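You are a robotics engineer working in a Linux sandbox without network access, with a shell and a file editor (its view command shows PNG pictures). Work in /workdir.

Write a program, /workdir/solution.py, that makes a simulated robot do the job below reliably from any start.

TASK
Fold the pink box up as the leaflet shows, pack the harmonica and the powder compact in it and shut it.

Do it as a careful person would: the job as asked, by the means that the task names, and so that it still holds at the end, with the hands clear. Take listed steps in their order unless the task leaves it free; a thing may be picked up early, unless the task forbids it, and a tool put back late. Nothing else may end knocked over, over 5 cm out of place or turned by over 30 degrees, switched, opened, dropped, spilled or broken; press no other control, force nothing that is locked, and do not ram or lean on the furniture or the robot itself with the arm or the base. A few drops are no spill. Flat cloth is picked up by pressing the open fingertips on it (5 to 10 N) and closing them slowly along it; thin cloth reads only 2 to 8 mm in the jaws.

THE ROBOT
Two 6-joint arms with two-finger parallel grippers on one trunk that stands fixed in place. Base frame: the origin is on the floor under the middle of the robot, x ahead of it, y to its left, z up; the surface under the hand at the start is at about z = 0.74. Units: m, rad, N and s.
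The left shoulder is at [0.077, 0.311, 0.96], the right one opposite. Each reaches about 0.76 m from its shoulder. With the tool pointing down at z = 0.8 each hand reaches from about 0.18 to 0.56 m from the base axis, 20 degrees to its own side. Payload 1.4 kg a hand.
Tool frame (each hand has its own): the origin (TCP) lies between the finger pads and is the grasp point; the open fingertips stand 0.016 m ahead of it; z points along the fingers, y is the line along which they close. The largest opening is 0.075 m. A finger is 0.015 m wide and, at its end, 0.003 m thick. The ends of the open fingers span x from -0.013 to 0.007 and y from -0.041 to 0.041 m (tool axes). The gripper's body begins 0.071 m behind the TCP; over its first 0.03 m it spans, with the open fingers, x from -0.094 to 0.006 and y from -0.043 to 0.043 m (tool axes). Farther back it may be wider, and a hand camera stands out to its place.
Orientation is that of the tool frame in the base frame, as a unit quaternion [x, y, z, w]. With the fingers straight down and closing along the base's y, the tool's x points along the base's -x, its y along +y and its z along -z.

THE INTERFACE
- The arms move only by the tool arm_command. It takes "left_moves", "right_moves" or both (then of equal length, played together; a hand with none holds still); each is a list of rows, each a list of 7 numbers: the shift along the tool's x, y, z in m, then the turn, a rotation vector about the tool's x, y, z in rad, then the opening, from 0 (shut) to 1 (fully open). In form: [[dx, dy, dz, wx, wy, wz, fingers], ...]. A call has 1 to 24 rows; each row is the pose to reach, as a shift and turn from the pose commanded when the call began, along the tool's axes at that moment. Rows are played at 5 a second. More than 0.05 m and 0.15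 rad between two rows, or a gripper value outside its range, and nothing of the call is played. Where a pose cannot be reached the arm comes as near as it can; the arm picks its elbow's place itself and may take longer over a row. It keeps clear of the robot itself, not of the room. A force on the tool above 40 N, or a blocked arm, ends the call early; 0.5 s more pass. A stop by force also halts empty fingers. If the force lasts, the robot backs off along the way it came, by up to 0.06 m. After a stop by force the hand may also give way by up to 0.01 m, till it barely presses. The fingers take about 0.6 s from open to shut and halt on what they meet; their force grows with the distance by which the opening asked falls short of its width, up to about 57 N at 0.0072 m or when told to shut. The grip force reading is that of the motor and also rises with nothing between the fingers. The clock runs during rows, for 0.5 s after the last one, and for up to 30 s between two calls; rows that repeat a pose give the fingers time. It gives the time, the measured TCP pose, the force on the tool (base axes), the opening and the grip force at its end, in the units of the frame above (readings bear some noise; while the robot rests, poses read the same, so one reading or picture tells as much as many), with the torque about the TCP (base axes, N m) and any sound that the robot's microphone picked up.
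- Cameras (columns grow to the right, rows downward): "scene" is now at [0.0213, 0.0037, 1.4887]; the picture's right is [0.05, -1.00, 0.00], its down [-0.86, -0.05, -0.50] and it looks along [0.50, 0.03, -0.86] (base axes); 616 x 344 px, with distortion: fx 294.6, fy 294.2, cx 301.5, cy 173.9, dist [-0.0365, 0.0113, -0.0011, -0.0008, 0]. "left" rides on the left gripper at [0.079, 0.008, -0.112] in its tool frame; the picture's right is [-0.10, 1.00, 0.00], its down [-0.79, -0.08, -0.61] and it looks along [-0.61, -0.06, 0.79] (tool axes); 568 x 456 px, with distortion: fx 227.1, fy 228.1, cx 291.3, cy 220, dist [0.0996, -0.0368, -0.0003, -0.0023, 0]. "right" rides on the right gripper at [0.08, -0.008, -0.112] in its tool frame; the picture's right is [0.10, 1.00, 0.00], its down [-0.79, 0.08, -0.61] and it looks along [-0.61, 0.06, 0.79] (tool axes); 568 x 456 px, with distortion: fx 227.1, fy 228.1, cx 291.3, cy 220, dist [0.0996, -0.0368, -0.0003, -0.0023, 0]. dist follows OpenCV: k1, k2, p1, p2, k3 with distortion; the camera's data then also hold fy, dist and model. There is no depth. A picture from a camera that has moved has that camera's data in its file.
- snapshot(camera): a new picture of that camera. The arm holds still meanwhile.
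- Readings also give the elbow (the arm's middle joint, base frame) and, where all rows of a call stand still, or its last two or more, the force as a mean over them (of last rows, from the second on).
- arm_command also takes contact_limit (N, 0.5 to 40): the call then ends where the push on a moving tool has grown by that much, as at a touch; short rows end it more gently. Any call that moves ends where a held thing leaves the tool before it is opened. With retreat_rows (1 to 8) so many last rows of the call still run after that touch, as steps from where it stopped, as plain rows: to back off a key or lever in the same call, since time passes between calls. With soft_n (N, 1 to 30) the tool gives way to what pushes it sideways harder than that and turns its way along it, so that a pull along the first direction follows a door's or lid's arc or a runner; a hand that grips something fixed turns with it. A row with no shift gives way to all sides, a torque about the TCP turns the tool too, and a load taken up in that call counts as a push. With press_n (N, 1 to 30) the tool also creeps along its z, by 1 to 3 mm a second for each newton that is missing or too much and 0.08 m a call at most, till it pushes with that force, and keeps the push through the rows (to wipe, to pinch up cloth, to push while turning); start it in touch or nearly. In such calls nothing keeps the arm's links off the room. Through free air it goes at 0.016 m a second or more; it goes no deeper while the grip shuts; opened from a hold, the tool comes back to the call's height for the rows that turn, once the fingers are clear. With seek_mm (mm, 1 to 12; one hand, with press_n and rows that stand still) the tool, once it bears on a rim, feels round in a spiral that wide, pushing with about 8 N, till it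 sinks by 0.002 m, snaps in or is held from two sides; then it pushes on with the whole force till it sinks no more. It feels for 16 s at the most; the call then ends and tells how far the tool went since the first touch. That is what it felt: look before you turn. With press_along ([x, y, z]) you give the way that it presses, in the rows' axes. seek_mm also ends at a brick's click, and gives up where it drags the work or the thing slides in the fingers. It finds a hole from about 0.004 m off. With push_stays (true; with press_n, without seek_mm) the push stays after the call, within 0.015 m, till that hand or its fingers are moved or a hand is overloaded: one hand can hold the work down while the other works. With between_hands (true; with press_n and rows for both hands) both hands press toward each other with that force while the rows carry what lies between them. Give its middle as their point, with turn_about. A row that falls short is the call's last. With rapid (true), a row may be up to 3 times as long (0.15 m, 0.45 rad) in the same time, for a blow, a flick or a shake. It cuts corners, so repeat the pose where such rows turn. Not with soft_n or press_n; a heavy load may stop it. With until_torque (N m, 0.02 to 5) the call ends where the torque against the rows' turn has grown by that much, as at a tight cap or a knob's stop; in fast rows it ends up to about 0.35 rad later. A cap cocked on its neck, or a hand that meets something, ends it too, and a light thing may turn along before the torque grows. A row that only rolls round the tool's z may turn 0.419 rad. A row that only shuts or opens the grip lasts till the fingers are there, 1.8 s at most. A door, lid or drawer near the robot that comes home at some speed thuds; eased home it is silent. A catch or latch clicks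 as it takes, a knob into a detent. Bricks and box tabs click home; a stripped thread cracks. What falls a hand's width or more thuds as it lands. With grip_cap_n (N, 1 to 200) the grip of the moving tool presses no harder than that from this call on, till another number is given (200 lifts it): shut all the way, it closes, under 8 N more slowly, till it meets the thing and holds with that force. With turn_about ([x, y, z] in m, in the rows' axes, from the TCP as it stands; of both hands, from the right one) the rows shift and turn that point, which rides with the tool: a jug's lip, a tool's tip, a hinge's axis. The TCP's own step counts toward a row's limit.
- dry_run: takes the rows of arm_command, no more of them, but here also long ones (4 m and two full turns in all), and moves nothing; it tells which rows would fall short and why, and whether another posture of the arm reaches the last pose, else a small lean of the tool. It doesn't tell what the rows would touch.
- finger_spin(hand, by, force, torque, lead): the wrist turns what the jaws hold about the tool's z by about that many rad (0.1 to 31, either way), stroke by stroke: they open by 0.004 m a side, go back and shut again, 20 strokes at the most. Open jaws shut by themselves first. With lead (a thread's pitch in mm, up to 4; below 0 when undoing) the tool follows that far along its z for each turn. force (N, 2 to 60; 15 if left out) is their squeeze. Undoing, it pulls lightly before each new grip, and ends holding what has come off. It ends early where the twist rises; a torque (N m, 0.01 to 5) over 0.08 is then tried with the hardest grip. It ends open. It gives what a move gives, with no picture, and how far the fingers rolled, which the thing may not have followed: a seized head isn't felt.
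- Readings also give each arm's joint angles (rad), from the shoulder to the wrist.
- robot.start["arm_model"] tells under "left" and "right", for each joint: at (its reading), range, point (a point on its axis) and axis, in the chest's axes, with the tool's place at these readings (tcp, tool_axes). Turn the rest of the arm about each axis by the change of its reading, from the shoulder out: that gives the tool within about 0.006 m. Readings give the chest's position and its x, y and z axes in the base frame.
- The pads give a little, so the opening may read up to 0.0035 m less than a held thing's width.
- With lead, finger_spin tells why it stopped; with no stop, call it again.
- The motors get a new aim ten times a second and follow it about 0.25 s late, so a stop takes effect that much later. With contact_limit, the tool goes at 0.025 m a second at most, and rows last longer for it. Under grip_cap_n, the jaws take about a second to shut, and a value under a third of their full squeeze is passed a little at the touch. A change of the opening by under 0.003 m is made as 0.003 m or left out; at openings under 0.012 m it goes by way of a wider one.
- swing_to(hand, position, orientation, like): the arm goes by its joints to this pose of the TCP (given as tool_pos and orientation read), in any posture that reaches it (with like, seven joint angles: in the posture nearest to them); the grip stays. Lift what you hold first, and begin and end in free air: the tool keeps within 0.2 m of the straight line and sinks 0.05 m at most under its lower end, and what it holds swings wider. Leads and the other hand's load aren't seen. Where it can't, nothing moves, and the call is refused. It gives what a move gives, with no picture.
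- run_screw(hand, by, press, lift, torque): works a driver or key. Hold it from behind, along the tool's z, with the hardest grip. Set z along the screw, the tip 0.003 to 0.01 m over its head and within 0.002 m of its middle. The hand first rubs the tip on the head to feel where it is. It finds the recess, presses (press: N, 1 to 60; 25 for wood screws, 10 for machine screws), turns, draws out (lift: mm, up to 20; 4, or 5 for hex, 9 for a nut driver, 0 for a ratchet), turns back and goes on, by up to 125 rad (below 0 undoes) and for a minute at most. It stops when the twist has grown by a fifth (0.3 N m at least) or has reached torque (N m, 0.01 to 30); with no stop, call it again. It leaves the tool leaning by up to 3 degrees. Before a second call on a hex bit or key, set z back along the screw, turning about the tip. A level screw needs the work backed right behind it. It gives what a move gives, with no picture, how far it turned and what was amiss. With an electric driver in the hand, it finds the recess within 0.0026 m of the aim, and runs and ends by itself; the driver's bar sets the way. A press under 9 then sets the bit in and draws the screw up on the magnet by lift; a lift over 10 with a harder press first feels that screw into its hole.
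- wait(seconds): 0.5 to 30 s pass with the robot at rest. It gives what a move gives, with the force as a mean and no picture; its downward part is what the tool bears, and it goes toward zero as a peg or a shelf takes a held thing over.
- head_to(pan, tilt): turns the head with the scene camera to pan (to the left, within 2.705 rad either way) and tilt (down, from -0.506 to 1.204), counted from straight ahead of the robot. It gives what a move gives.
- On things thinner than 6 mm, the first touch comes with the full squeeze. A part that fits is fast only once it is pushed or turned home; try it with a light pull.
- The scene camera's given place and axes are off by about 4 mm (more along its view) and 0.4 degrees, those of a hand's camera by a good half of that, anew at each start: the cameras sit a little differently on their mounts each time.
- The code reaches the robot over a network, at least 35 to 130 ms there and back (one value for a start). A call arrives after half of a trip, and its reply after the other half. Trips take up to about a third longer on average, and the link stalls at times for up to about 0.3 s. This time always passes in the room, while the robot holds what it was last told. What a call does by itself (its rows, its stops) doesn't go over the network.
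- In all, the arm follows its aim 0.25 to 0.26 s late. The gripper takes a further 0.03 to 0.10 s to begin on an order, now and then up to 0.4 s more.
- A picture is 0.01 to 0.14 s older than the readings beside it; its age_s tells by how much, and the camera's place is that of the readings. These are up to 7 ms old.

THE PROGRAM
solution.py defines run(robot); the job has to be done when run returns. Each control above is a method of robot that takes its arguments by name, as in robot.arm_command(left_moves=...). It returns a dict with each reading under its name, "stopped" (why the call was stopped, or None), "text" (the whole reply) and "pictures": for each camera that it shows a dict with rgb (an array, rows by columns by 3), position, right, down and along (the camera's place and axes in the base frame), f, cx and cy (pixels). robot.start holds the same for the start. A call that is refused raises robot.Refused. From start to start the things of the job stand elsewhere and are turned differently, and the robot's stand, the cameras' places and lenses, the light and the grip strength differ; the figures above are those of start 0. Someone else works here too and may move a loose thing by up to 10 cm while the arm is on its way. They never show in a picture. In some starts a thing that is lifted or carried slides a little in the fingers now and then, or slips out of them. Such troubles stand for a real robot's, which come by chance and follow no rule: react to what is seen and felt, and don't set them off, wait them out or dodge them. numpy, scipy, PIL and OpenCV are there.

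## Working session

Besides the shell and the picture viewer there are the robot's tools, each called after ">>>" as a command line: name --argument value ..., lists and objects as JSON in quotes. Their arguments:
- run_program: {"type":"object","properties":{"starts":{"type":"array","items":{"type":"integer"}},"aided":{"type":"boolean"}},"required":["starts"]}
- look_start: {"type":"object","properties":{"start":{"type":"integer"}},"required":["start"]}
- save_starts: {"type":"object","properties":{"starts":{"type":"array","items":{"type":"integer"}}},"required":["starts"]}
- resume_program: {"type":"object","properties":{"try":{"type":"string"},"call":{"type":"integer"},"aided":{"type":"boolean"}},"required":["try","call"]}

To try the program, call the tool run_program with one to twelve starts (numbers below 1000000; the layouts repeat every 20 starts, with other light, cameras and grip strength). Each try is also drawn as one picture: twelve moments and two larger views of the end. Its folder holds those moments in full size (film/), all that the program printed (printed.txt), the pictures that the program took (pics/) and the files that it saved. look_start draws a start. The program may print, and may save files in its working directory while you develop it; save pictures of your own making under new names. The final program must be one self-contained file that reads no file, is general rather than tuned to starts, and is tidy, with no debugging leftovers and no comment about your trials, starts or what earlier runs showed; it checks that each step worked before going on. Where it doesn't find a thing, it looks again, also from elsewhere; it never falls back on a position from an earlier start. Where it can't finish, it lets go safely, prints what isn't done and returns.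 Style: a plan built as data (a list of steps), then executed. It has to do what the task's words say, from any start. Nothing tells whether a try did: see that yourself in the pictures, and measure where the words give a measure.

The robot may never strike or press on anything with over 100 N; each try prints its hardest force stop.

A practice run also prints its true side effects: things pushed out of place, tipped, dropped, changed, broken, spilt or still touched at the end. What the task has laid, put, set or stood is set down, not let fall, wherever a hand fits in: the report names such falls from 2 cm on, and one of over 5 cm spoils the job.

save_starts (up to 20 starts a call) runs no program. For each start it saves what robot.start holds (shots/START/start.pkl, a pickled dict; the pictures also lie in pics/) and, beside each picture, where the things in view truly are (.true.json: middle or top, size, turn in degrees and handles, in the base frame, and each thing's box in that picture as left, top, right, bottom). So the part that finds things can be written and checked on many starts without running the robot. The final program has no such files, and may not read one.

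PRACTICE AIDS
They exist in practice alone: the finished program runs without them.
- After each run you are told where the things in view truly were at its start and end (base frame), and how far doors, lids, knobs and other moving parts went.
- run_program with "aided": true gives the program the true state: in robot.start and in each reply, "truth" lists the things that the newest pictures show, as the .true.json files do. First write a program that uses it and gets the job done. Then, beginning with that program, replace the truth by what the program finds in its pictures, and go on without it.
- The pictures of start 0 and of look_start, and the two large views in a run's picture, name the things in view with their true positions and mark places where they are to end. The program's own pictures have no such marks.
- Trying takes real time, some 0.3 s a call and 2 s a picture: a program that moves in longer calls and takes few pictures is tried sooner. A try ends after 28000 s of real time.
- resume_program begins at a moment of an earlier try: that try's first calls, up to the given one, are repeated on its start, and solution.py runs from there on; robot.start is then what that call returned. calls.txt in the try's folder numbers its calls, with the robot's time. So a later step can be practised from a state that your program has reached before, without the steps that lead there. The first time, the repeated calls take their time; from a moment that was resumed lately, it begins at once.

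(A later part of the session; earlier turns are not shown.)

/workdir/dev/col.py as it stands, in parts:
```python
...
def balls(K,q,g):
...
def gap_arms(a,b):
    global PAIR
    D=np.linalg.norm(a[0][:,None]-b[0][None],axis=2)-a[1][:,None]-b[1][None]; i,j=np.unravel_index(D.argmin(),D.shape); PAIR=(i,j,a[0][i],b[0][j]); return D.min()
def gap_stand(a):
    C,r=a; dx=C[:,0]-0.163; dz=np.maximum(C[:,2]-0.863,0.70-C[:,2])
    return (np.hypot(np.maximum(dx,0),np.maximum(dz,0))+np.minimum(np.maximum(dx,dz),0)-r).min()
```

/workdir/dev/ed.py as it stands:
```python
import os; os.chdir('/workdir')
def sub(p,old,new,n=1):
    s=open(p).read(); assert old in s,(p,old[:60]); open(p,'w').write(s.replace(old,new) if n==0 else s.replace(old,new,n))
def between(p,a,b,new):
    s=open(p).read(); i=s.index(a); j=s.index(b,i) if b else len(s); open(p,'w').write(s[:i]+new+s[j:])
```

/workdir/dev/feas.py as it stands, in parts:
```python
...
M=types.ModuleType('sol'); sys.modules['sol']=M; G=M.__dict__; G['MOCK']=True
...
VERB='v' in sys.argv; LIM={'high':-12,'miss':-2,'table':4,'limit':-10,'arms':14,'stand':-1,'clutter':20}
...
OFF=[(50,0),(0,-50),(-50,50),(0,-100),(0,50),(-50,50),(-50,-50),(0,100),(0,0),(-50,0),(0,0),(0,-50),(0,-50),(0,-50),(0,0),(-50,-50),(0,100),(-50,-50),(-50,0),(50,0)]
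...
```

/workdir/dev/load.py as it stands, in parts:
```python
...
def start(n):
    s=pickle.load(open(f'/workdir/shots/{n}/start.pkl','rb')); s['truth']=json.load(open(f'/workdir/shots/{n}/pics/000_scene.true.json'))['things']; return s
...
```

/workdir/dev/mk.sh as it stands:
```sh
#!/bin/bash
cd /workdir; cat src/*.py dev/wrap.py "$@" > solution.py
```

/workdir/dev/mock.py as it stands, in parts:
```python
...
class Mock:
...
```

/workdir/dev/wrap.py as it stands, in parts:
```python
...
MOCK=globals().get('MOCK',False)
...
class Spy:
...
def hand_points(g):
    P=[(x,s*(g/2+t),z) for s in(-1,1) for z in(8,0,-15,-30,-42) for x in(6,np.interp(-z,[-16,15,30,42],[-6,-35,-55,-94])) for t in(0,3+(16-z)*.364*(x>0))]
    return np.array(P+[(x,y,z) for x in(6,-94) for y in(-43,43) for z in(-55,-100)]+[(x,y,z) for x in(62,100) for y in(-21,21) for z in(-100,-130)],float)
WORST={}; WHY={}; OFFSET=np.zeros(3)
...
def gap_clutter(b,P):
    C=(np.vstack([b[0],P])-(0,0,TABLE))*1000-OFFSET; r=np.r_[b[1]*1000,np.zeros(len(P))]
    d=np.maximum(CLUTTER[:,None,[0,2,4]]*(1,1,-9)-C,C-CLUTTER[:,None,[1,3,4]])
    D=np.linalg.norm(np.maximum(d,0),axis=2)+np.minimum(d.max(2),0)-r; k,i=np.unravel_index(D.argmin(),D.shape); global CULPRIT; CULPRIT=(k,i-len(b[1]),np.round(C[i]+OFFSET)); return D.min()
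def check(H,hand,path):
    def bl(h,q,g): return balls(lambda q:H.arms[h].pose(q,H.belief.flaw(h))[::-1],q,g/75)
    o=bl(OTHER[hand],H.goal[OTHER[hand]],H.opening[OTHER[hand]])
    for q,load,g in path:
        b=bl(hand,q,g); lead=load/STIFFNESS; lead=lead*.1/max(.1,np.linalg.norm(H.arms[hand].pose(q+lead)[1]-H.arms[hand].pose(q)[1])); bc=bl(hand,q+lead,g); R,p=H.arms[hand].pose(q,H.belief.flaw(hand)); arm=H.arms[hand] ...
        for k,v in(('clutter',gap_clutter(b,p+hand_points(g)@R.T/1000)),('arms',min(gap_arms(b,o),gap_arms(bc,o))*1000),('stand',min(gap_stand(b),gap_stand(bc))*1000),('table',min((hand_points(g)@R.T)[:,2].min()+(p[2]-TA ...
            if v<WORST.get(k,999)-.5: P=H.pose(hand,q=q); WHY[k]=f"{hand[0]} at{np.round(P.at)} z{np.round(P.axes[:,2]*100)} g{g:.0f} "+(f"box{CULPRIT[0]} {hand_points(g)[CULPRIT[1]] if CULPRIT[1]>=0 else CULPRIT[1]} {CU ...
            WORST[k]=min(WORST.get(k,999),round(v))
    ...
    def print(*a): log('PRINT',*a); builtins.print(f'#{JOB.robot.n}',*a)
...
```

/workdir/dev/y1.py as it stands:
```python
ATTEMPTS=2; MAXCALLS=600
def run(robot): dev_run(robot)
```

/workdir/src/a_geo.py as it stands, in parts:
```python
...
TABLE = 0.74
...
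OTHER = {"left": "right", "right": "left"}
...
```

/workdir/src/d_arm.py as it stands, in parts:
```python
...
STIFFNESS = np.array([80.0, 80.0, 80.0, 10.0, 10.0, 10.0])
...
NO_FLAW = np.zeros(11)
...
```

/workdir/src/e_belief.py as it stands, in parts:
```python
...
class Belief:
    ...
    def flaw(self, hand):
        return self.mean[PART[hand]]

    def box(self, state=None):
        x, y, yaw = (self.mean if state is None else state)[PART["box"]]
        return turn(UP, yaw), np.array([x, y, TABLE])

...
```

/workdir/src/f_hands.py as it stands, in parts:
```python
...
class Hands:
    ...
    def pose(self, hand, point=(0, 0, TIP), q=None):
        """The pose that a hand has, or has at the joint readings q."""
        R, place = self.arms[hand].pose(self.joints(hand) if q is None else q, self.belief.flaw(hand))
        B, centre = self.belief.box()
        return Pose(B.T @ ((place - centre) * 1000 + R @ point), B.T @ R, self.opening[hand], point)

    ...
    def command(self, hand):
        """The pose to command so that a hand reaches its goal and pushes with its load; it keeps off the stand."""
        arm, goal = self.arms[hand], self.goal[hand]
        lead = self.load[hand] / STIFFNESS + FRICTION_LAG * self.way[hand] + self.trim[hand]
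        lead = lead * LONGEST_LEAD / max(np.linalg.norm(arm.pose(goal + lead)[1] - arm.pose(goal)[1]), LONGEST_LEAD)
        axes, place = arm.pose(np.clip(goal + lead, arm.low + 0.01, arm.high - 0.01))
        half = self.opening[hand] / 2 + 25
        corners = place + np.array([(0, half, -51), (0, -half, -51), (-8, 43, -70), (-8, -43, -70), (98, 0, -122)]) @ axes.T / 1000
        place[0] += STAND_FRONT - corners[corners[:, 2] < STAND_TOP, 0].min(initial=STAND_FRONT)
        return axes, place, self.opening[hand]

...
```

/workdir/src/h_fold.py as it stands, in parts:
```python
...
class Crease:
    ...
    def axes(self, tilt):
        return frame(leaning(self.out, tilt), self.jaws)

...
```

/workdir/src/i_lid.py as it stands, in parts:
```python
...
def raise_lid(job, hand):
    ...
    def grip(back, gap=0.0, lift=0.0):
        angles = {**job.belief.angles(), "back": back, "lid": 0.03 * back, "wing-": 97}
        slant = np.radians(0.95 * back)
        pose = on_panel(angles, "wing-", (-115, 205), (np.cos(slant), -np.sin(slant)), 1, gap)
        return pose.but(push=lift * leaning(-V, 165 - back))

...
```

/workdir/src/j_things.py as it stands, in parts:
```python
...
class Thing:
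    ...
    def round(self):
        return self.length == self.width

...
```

```bash
cd /workdir && python3 - <<'E'
exec(open('dev/ed.py').read())
between('dev/wrap.py','def check(H,hand,path):','if MOCK:\n    _play','''def check(H,hand,path):
    def bl(h,q,g,f=NO_FLAW): return balls(lambda q:H.arms[h].pose(q,f)[::-1],q,g/75)
    def led(h,q,load): lead=load/STIFFNESS; return q+lead*.1/max(.1,np.linalg.norm(H.arms[h].pose(q+lead)[1]-H.arms[h].pose(q)[1]))
    oh=OTHER[hand]; o=bl(oh,H.goal[oh],H.opening[oh]); oc=bl(oh,led(oh,H.goal[oh],H.load[oh]),H.opening[oh])
    for q,load,g in path:
        b=bl(hand,q,g); c=led(hand,q,load); bc=bl(hand,c,g); bt=bl(hand,q,g,H.belief.flaw(hand)); R,p=H.arms[hand].pose(q,H.belief.flaw(hand)); arm=H.arms[hand]
        for k,f in(('clutter',lambda:gap_clutter(bt,p+hand_points(g)@R.T/1000)),('arms',lambda:gap_arms(bc,o)*1000),('Arms',lambda:gap_arms(bc,oc)*1000),('stand',lambda:gap_stand(bc)*1000),('table',lambda:min((hand_points(g)@R.T)[:,2].min()+(p[2]-TABLE)*1000+8,(bt[0][-7:,2]-bt[1][-7:]-TABLE).min()*1000)),('limit',lambda:min((c-arm.low).min(),(arm.high-c).min())*573)):
            v=f()
            if v<WORST.get(k,999)-.5: P=H.pose(hand,q=q); WHY[k]=f"{hand[0]} at{np.round(P.at)} z{np.round(P.axes[:,2]*100)} g{g:.0f} "+(f"box{CULPRIT[0]} {hand_points(g)[CULPRIT[1]] if CULPRIT[1]>=0 else CULPRIT[1]} {CULPRIT[2]}" if k=='clutter' else f'ball {BALL}' if k=='stand' else f'{PAIR[:2]} '+' '.join(str(np.round(H.belief.box()[0].T@(c-H.belief.box()[1])*1000)) for c in PAIR[2:]) if k in('arms','Arms') else '')
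            WORST[k]=min(WORST.get(k,999),round(v))
''')
between('dev/col.py','    return (np.hypot(np.maximum(dx,0)',None,'''    global BALL
    D=np.hypot(np.maximum(dx,0),np.maximum(dz,0))+np.minimum(np.maximum(dx,dz),0)-r; BALL=(D.argmin(),np.round(C[D.argmin()]*1000)); return D.min()
''')
E
cat > dev/mc.py <<'E'
"""python3 dev/mc.py steps keys run... : read-space clearances with the flaws and box poses of real runs"""
from feas import *
import glob,re
G['MAXCALLS']=1e9
def mc(run,steps,keys):
    d=sorted(glob.glob(f'/workdir/runs/{run}*'))[-1]; n=int(d.split('start')[1])%20; out=[]
    S={}
    for f in glob.glob(d+'/state_*.pkl'): s=pickle.load(open(f,'rb')); S[s['i']]=s
    for i in steps:
        if i not in S: continue
        s=S[i]; M=Mock(n,G); M.start=s['start']; M.start.setdefault('truth',[]); M.o.update(s['H']['reading']); job=G['JOB']=G['Job'](G['Spy'](M)); G['OFFSET'][:2]=OFF[n]
        job.belief.mean,job.belief.cov=s['mean'],s['cov']; job.hands.__dict__.update({k:v for k,v in s['H'].items() if k!='clicks'}); job.__dict__.update(s['job']); job.hold=G[s['hold']] if s.get('hold') else None
        if HOOK: HOOK(job,i)
        G['WORST'].clear()
        try: G['carry_out'](job,G['PLAN'][i])
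        except G['Trouble'] as e: pass
        out.append(f'{i}:'+' '.join(f"{k[0]}{G['WORST'].get(k)}"+(' ['+G['WHY'].get(k,'')+']' if VERB else '') for k in keys))
    print(run,' | '.join(out),flush=True)
HOOK=None
if __name__=='__main__':
    for run in [a for a in sys.argv[3:] if a!='v']: mc(run,list(map(int,sys.argv[1].split(','))),sys.argv[2].split(','))
E
cat > dev/mc.sh <<'E'
#!/bin/bash
# dev/mc.sh steps keys runprefix [v]
cd /workdir/dev; export OMP_NUM_THREADS=1; R=($(cd ../runs; ls -d $3*)); h=$((${#R[@]}/2))
python3 mc.py $1 $2 ${R[@]:0:$h} $4 > /tmp/a1.txt 2>&1 & python3 mc.py $1 $2 ${R[@]:$h} $4 > /tmp/a2.txt 2>&1; wait; cat /tmp/a1.txt /tmp/a2.txt
E
chmod +x dev/mc.sh; dev/mk.sh dev/y1.py; time dev/mc.sh 5,14,15,17,20,23 arms,Arms,stand 098
```

```text
098_start43 5:a59 A69 s15 | 14:a24 A52 s48 | 15:a20 A38 s47 | 17:a131 A134 s24 | 20:a3 A-1 s120 | 23:a14 A13 s122
098_start47 5:a74 A103 s0 | 14:a7 A33 s22 | 15:a11 A26 s20 | 17:a122 A135 s11 | 20:a12 A27 s108 | 23:a15 A13 s116
098_start48 5:a66 A87 s1 | 14:a22 A45 s49 | 15:a22 A39 s46 | 17:a129 A134 s14 | 20:a12 A16 s112 | 23:a10 A10 s116
098_start51 5:a75 A97 s-9 | 14:a19 A56 s62 | 15:a20 A28 s60 | 17:a134 A132 s1 | 20:a11 A5 s109 | 23:a14 A11 s109
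098_start53 5:a82 A98 s-3 | 14:a30 A68 s59 | 15:a27 A27 s57 | 17:a142 A141 s8 | 20:a12 A8 s107 | 23:a18 A16 s113
098_start54 5:a74 A93 s-5 | 14:a16 A50 s40 | 15:a19 A31 s39 | 17:a132 A133 s9 | 20:a12 A10 s115 | 23:a12 A9 s113
098_start55 5:a51 A71 s7 | 14:a17 A40 s52 | 15:a11 A35 s52 | 17:a115 A115 s13 | 20:a-7 A-8 s110
098_start57 5:a58 A77 s12 | 14:a29 A53 s54 | 15:a23 A42 s53 | 17:a129 A128 s19 | 20:a3 A1 s116 | 23:a13 A14 s125
098_start58 5:a71 A90 s-8 | 14:a12 A46 s50 | 15:a16 A28 s48 | 17:a129 A130 s7 | 20:a12 A8 s112 | 23:a10 A6 s111
098_start59 5:a77 A97 s-1 | 14:a21 A51 s54 | 15:a24 A37 s52 | 17:a138 A141 s9 | 20:a18 A22 s110 | 23:a18 A14 s117
real	0m18.309s
user	0m34.831s
sys	0m0.751s
```

```bash
cd /workdir && dev/mc.sh 5,17,11 stand 098_start5 v | cut -c1-330; dev/mc.sh 14,15 arms 098_start4 v
```

```text
098_start51 5:s-9 [l at[-110.   40.    1.] z[   5.   -0. -100.] g75 ball (11, array([163., -11., 764.]))] | 17:s1 [l at[-98. 226.   1.] z[   5.   -0. -100.] g75 ball (15, array([166.,  64., 790.]))] | 11:s39 [l at[-81. 101.  36.] z[ -0. -24. -97.] g66 ball (11, array([211.,  52., 844.]))]
098_start53 5:s-3 [l at[-110.   40.    1.] z[   5.   -0. -100.] g75 ball (11, array([169., -29., 759.]))] | 17:s8 [l at[-98. 226.   1.] z[   5.   -0. -100.] g75 ball (15, array([173.,  62., 788.]))] | 11:s24 [l at[-81. 101.  36.] z[ -0. -24. -97.] g66 ball (11, array([196.,  38., 844.]))]
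098_start54 5:s-5 [l at[-110.   40.    1.] z[   5.   -0. -100.] g75 ball (11, array([167.,   7., 768.]))] | 17:s9 [l at[-98. 226.   1.] z[   5.   -0. -100.] g75 ball (13, array([173., 138., 774.]))] | 11:s24 [l at[-81. 101.  36.] z[ -0. -24. -97.] g66 ball (11, array([196.,  72., 845.]))]
098_start55 5:s7 [l at[-110.   40.    1.] z[   5.   -0. -100.] g75 ball (11, array([179., -19., 760.]))] | 17:s13 [l at[-98. 226.   1.] z[   5.   -0. -100.] g75 ball (15, array([178.,  61., 787.]))] | 11:s37 [l at[-114.  119.   36.] z[-28. -23. -93.] g0 ball (5, array([213.,  83., 875.]))]
098_start57 5:s12 [l at[-110.   40.    1.] z[   5.   -0. -100.] g75 ball (11, array([184., -26., 757.]))] | 17:s19 [l at[-98. 226.   1.] z[   5.   -0. -100.] g75 ball (15, array([184.,  62., 785.]))] | 11:s37 [l at[-114.  119.   36.] z[-28. -23. -93.] g0 ball (5, array([214.,  80., 874.]))]
098_start58 5:s-8 [l at[-110.   40.    1.] z[   5.   -0. -100.] g75 ball (11, array([164.,   3., 768.]))] | 17:s7 [l at[-98. 226.   1.] z[   5.   -0. -100.] g75 ball (13, array([171., 137., 774.]))] | 11:s38 [l at[-81. 101.  36.] z[ -0. -24. -97.] g66 ball (11, array([210.,  64., 845.]))]
098_start59 5:s-1 [l at[-110.   40.    1.] z[   5.   -0. -100.] g75 ball (11, array([171.,   6., 770.]))] | 17:s9 [l at[-98. 226.   1.] z[   5.   -0. -100.] g75 ball (13, array([173., 139., 776.]))] | 11:s37 [l at[-81. 101.  36.] z[ -0. -24. -97.] g66 ball (11, array([209.,  73., 845.]))]
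098_start43 14:a24 [r at[-38. -66.  42.] z[  0.  17. -98.] g23 (2, 15) [ 44. -42. 132.] [ 65. -12. 143.]] | 15:a20 [r at[-38. -58.  26.] z[   0.    9. -100.] g42 (2, 15) [ 47. -21. 131.] [ 70.   0. 144.]]
098_start47 14:a7 [r at[-38. -63.  12.] z[  -0.   -0. -100.] g32 (18, 3) [ 59. -10. 191.] [ 65.  35. 159.]] | 15:a11 [r at[-38. -61.  14.] z[   0.    0. -100.] g36 (18, 3) [ 59.  -8. 199.] [ 65.  35. 159.]]
098_start48 14:a22 [r at[-38. -63.  12.] z[  -0.   -0. -100.] g32 (18, 15) [ 72. -38. 190.] [ 67.  -1. 149.]] | 15:a22 [r at[-38. -58.  26.] z[   0.    9. -100.] g42 (2, 15) [ 45. -25. 133.] [ 67.  -1. 149.]]
```

```bash
cd /workdir && python3 - <<'E'
exec(open('dev/ed.py').read())
sub('src/f_hands.py','''        corners = place + np.array([(0, half, -51), (0, -half, -51), (-8, 43, -70), (-8, -43, -70), (98, 0, -122)]) @ axes.T / 1000
''','''        corners = [(x, side * y, z) for x, y, z in ((0, half, -51), (-90, half, -51), (-8, 43, -70), (98, 0, -122)) for side in (-1, 1)]
        corners = place + np.array(corners) @ axes.T / 1000
''')
sub('src/i_lid.py','"wing-": 97}','"wing-": 97 - 0.15 * back}')
E
dev/mk.sh dev/y1.py; dev/mc.sh 20 arms,Arms,limit,miss 098 v | cut -c1-250
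```

```text
098_start43 20:a8 [l at[-79.  96. 133.] z[   2.    9. -100.] g0 (19, 22) [-40. -26. 336.] [-13. -84. 363.]] A3 [l at[-79.  96. 133.] z[   2.    9. -100.] g0 (19, 22) [-40. -26. 336.] [ -7. -81. 337.]] l81 [l at[-73. 161. 172.] z[  -3.    4. -100.] g3
098_start47 20:a33 [l at[-79.  96. 133.] z[   2.    9. -100.] g0 (18, 21) [-25. -13. 303.] [ 38. -94. 310.]] A39 [l at[-79.  96. 133.] z[   2.    9. -100.] g0 (18, 22) [-25. -13. 303.] [  -3. -115.  314.]] l102 [l at[-89. 346. 236.] z[   7.    3. -10
098_start48 20:a25 [l at[-79.  96. 133.] z[   2.    9. -100.] g0 (19, 22) [-41. -27. 341.] [ -11. -106.  360.]] A19 [l at[-79.  96. 133.] z[   2.    9. -100.] g0 (18, 22) [-41. -28. 312.] [  -4. -102.  329.]] l102 [l at[-102.  419.  235.] z[   2.   -
098_start51 20:a24 [l at[-79.  96. 133.] z[   2.    9. -100.] g0 (19, 22) [-57. -30. 350.] [ -3. -95. 360.]] A19 [l at[-79.  96. 133.] z[   2.    9. -100.] g0 (18, 22) [-56. -34. 322.] [  4. -92. 331.]] l102 [l at[-121.  451.  237.] z[  -6.   -1. -10
098_start53 20:a27 [l at[-79.  96. 133.] z[   2.    9. -100.] g0 (19, 22) [-54. -29. 345.] [  5. -93. 355.]] A24 [l at[-79.  96. 133.] z[   2.    9. -100.] g0 (18, 22) [-54. -32. 316.] [ 11. -91. 325.]] l102 [l at[-106.  461.  235.] z[  -4.    2. -10
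098_start54 20:a24 [l at[-79.  96. 133.] z[   2.    9. -100.] g0 (19, 22) [-47. -23. 348.] [-10. -99. 359.]] A17 [l at[-79.  96. 133.] z[   2.    9. -100.] g0 (18, 22) [-46. -26. 319.] [ -4. -96. 328.]] l102 [l at[-111.  418.  236.] z[  -4.   -1. -10
098_start55 20:a4 [l at[-79.  96. 133.] z[   2.    9. -100.] g0 (19, 22) [-45. -31. 340.] [-19. -86. 364.]] A0 [l at[-79.  96. 133.] z[   2.    9. -100.] g0 (19, 22) [-45. -31. 340.] [-12. -83. 336.]] l102 [l at[-110.  462.  234.] z[   3.   -2. -100.
098_start57 20:a12 [l at[-79.  96. 133.] z[   2.    9. -100.] g0 (19, 22) [-38. -28. 334.] [-11. -90. 362.]] A7 [l at[-79.  96. 133.] z[   2.    9. -100.] g0 (19, 22) [-38. -28. 334.] [ -5. -87. 334.]] l102 [l at[-47. 318. 207.] z[  -0.   -0. -100.] 
098_start58 20:a24 [l at[-79.  96. 133.] z[   2.    9. -100.] g0 (18, 22) [-46. -34. 322.] [  -6. -105.  359.]] A17 [l at[-79.  96. 133.] z[   2.    9. -100.] g0 (18, 22) [-46. -34. 322.] [   0. -102.  327.]] l102 [l at[-113.  416.  236.] z[  -7.   -
098_start59 20:a31 [l at[-79.  96. 133.] z[   2.    9. -100.] g0 (19, 22) [-41. -19. 344.] [ -12. -104.  361.]] A24 [l at[-79.  96. 133.] z[   2.    9. -100.] g0 (18, 22) [-41. -21. 315.] [  -5. -101.  331.]] l102 [l at[-104.  428.  237.] z[  -2.    
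```

```bash
cd /workdir; wc -l src/*.py; cat src/f_hands.py
```

```text
   47 src/a_geo.py
   78 src/b_box.py
  181 src/c_view.py
   59 src/d_arm.py
  141 src/e_belief.py
  220 src/f_hands.py
  111 src/g_job.py
  406 src/h_fold.py
  124 src/i_lid.py
  314 src/j_things.py
  104 src/k_plan.py
 1785 total

# ---------------------------------------------------------------- moving the hands

WIDE = 75.0
TIP = 16.0
# A hand that is commanded farther ahead of its place than this (m) is taken for blocked.
LONGEST_LEAD = 0.1
# How far a hand may fall short of a pose, in mm; a degree counts as 1.7 mm.
WORST_MISS = 30
STAND_FRONT, STAND_TOP = 0.17, 0.88


class Trouble(Exception):
    """A step did not work."""


@dataclass(frozen=True)
class Pose:
    """Where a hand is to be, in box axes and mm: its `point` (tool axes) is at `at` and pushes with `push` (N)."""
    at: tuple
    axes: np.ndarray
    gap: float = WIDE
    point: tuple = (0, 0, TIP)
    push: tuple = (0, 0, 0)

    def but(self, **changes):
        return replace(self, **changes)

    def shifted(self, shift):
        return self.but(at=np.add(self.at, shift), push=(0, 0, 0))

    def toward(self, other, share):
        def mix(a, b):
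            return np.multiply(a, 1 - share) + np.multiply(b, share)
        return Pose(mix(self.at, other.at), self.axes @ from_rotvec(share * to_rotvec(self.axes.T @ other.axes)),
                    mix(self.gap, other.gap), mix(self.point, other.point), mix(self.push, other.push))


def read_pose(reading, hand):
    return Rotation.from_quat(reading[hand + "_orientation"]).as_matrix(), np.array(reading[hand + "_tool_pos"])


def relative_row(origin, command):
    (R, place), (axes, at, gap) = origin, command
    return [*map(float, R.T @ (at - place)), *map(float, to_rotvec(R.T @ axes)), gap / WIDE]


class Hands:
    """Drives the arms, making up for their flaws, their softness and their joints' friction.

    The robot counts rows from the pose last commanded, which is kept as a hand's `aim`."""

    def __init__(self, robot, belief):
        self.robot, self.belief, self.arms = robot, belief, belief.arms
        self.reading, self.clicks = robot.start, 0
        self.aim = {hand: read_pose(self.reading, hand) for hand in HANDS}
        self.goal, self.load, self.way, self.trim = {}, {}, {}, {}
        self.opening = {hand: min(WIDE, self.gap(hand)) for hand in HANDS}
        self.parking = {hand: arm.solve_afresh(np.diag([-1.0, 1, -1]), np.array([0.3, SIDE[hand] * 0.36, 0.99]))[0]
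                        for hand, arm in self.arms.items()}
        for hand in HANDS:
            self.give_up_goal(hand)

    def call(self, control, **arguments):
        """Calls one of the robot's controls and counts the clicks that were heard meanwhile."""
        reply = getattr(self.robot, control)(**arguments)
        self.clicks += "".join(re.findall("heard:.*", reply["text"])).count("click")
        return reply

    def give_up_goal(self, hand):
        self.goal[hand] = self.joints(hand)
        self.load[hand], self.way[hand], self.trim[hand] = np.zeros((3, 6))

    def joints(self, hand):
        return np.array(self.reading[hand + "_joint angles"])[JOINTS]

    def gap(self, hand):
        return self.reading[hand + "_finger_gap"] * 1000

    def pose(self, hand, point=(0, 0, TIP), q=None):
        """The pose that a hand has, or has at the joint readings q."""
        R, place = self.arms[hand].pose(self.joints(hand) if q is None else q, self.belief.flaw(hand))
        B, centre = self.belief.box()
        return Pose(B.T @ ((place - centre) * 1000 + R @ point), B.T @ R, self.opening[hand], point)

    def solve(self, hand, pose, seed=None):
        """Joint readings for a pose, the joint torques of its push, and the miss in mm."""
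        B, centre = self.belief.box()
        R, arm, flaw = B @ pose.axes, self.arms[hand], self.belief.flaw(hand)
        lever = R @ pose.point / 1000
        place = centre + B @ pose.at / 1000 - lever
        q, miss = arm.solve_afresh(R, place, flaw) if seed is None else arm.solve(R, place, seed, flaw)
        force = B @ pose.push
        return q, arm.chain(q)[2].T @ np.r_[force, np.cross(lever, force)], miss * 1000

    def strain(self, hand, pose):
        """How far (mm) a hand falls short of a pose that lies a little farther out, and how near its joints' ends are."""
        B, centre = self.belief.box()
        arm = self.arms[hand]
        out = unit((pose.at + B.T @ (centre - arm.points[0]) * 1000) * (1, 1, 0))
        q, _, miss = self.solve(hand, pose.shifted(10 * out))
        return miss + 20 * max(0.2 - np.minimum(q - arm.low, arm.high - q).min(), 0)

    def command(self, hand):
        """The pose to command so that a hand reaches its goal and pushes with its load; it keeps off the stand."""
        arm, goal = self.arms[hand], self.goal[hand]
        lead = self.load[hand] / STIFFNESS + FRICTION_LAG * self.way[hand] + self.trim[hand]
        lead = lead * LONGEST_LEAD / max(np.linalg.norm(arm.pose(goal + lead)[1] - arm.pose(goal)[1]), LONGEST_LEAD)
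        axes, place = arm.pose(np.clip(goal + lead, arm.low + 0.01, arm.high - 0.01))
        half = self.opening[hand] / 2 + 25
        corners = [(x, side * y, z) for x, y, z in ((0, half, -51), (-90, half, -51), (-8, 43, -70), (98, 0, -122)) for side in (-1, 1)]
        corners = place + np.array(corners) @ axes.T / 1000
        place[0] += STAND_FRONT - corners[corners[:, 2] < STAND_TOP, 0].min(initial=STAND_FRONT)
        return axes, place, self.opening[hand]

    def play(self, paths, **options):
        """Runs, for one hand or both, a path of (joint readings, joint torques, opening in mm)."""
        queue = [{} for _ in max(paths.values(), key=len)]
        for hand, path in paths.items():
            for commands, (q, load, gap) in zip(queue, path + path[-1:] * len(queue)):
                self.way[hand] = np.clip(self.way[hand] + (q - self.goal[hand]) / 0.002, -1, 1)
                self.goal[hand], self.load[hand], self.opening[hand] = q, load, float(np.clip(gap, 0, WIDE))
                commands[hand] = self.command(hand)
        self.send(queue, **options)

    def next_rows(self, queue):
        """Takes as much from a queue of commands as one call holds, cut into rows that are short enough."""
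        last, rows = self.aim, []
        while queue and len(rows) < 24:
            ways = {hand: (to_rotvec(last[hand][0].T @ axes), at - last[hand][1], gap)
                    for hand, (axes, at, gap) in queue[0].items()}
            count = 1 + int(max(max(np.linalg.norm(twist) / 0.143, np.linalg.norm(shift) / 0.047)
                                for twist, shift, _ in ways.values()))
            last = {hand: (last[hand][0] @ from_rotvec(twist / count), last[hand][1] + shift / count, gap)
                    for hand, (twist, shift, gap) in ways.items()}
            rows.append(last)
            if count == 1:
                queue.pop(0)
        return rows

    def send(self, queue, **options):
        """Commands a queue of {hand: (axes, place, opening)}. A stop makes both arms aim at where they are."""
        while queue:
            rows, before = self.next_rows(queue), self.reading
            moving = list(rows[0])
            self.reading = self.call("arm_command", **options, **{
                hand + "_moves": [relative_row(self.aim[hand], row[hand]) for row in rows] for hand in moving})
            self.aim.update({hand: rows[-1][hand][:2] for hand in moving})
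            stopped = self.reading["stopped"]
            if not stopped and "out of reach" not in self.reading["text"]:
                continue
            halted = HANDS if stopped else moving
            self.aim.update({hand: read_pose(before, hand) for hand in halted})
            for hand in moving:
                self.aim_afresh(hand)
            if not stopped or "left the tool" not in stopped:
                for hand in halted:
                    self.give_up_goal(hand)
                raise Trouble(f"the {moving[0]} arm was stopped: {stopped or 'a pose is out of reach'}")
            for hand in HANDS:
                if hand not in moving and self.load[hand].any():
                    self.send([{hand: self.command(hand)}])
            row = re.search(r"row (\d+)", stopped)
            queue = rows[min(int(row[1]) if row else 0, len(rows) - 1):] + queue

    def aim_afresh(self, hand):
        """Commands outright the pose that a hand has, as a stop leaves its aim unknown."""
        self.aim[hand] = read_pose(self.reading, hand)
        with suppress(self.robot.Refused):
            self.reading = self.call("swing_to", hand=hand, position=self.reading[hand + "_tool_pos"],
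                                     orientation=self.reading[hand + "_orientation"],
                                     like=self.reading[hand + "_joint angles"])

    def reach(self, hand, pose, seed=None):
        q, load, miss = self.solve(hand, pose, seed)
        if miss > WORST_MISS:
            raise Trouble(f"a pose is out of the {hand} arm's reach")
        return q, load

    def path(self, hand, poses, mm, degrees):
        """Straight from pose to pose, by at most so many mm and degrees a row."""
        q, load, path = self.goal[hand], self.load[hand], []
        last = self.pose(hand, poses[0].point, q).but(push=poses[0].push)
        for pose in poses:
            count = 1 + int(max(np.linalg.norm(np.subtract(pose.at, last.at)) / mm, abs(pose.gap - last.gap) / 20,
                                np.degrees(np.linalg.norm(to_rotvec(last.axes.T @ pose.axes))) / degrees,
                                abs(self.solve(hand, pose.but(at=last.at, axes=last.axes), q)[1] - load).max() / 2))
            before, first = load, not path
            for share in np.arange(1, count + 1) / count:
                between = last.toward(pose, share)
                q, load = self.reach(hand, between, q)
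                load = before + (load - before) * share if first else load
                path.append((q, load, between.gap))
            last = pose
        return path

    def move(self, hand, *poses, mm=25, degrees=7, rest=0, **options):
        """Goes through the poses and rests for so many rows."""
        path = self.path(hand, poses, mm, degrees)
        self.play({hand: path + path[-1:] * rest}, **options)

    def move_both(self, poses, mm):
        self.play({hand: self.path(hand, [pose], mm[hand], 7) for hand, pose in poses.items()})

    def swing(self, hand, q, gap):
        """Goes by the joints, through free air."""
        count = 2 + int(abs(q - self.goal[hand]).max() / 0.11)
        self.trim[hand] = self.trim[hand] / 2
        self.play({hand: [(step, np.zeros(6), gap) for step in np.linspace(self.goal[hand], q, count + 1)[1:]]})

    def travel(self, hand, pose):
        self.swing(hand, self.reach(hand, pose)[0], pose.gap)

    def learn_trim(self, hand):
        """After a slow move through free air, lets the next moves make up for what this one missed."""
        self.trim[hand] = self.trim[hand] + 0.5 * np.clip(self.goal[hand] - self.joints(hand), -0.01, 0.01)

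    def park(self, hand):
        if abs(self.parking[hand] - self.goal[hand]).max() > 0.05:
            self.swing(hand, self.parking[hand], self.opening[hand])
```

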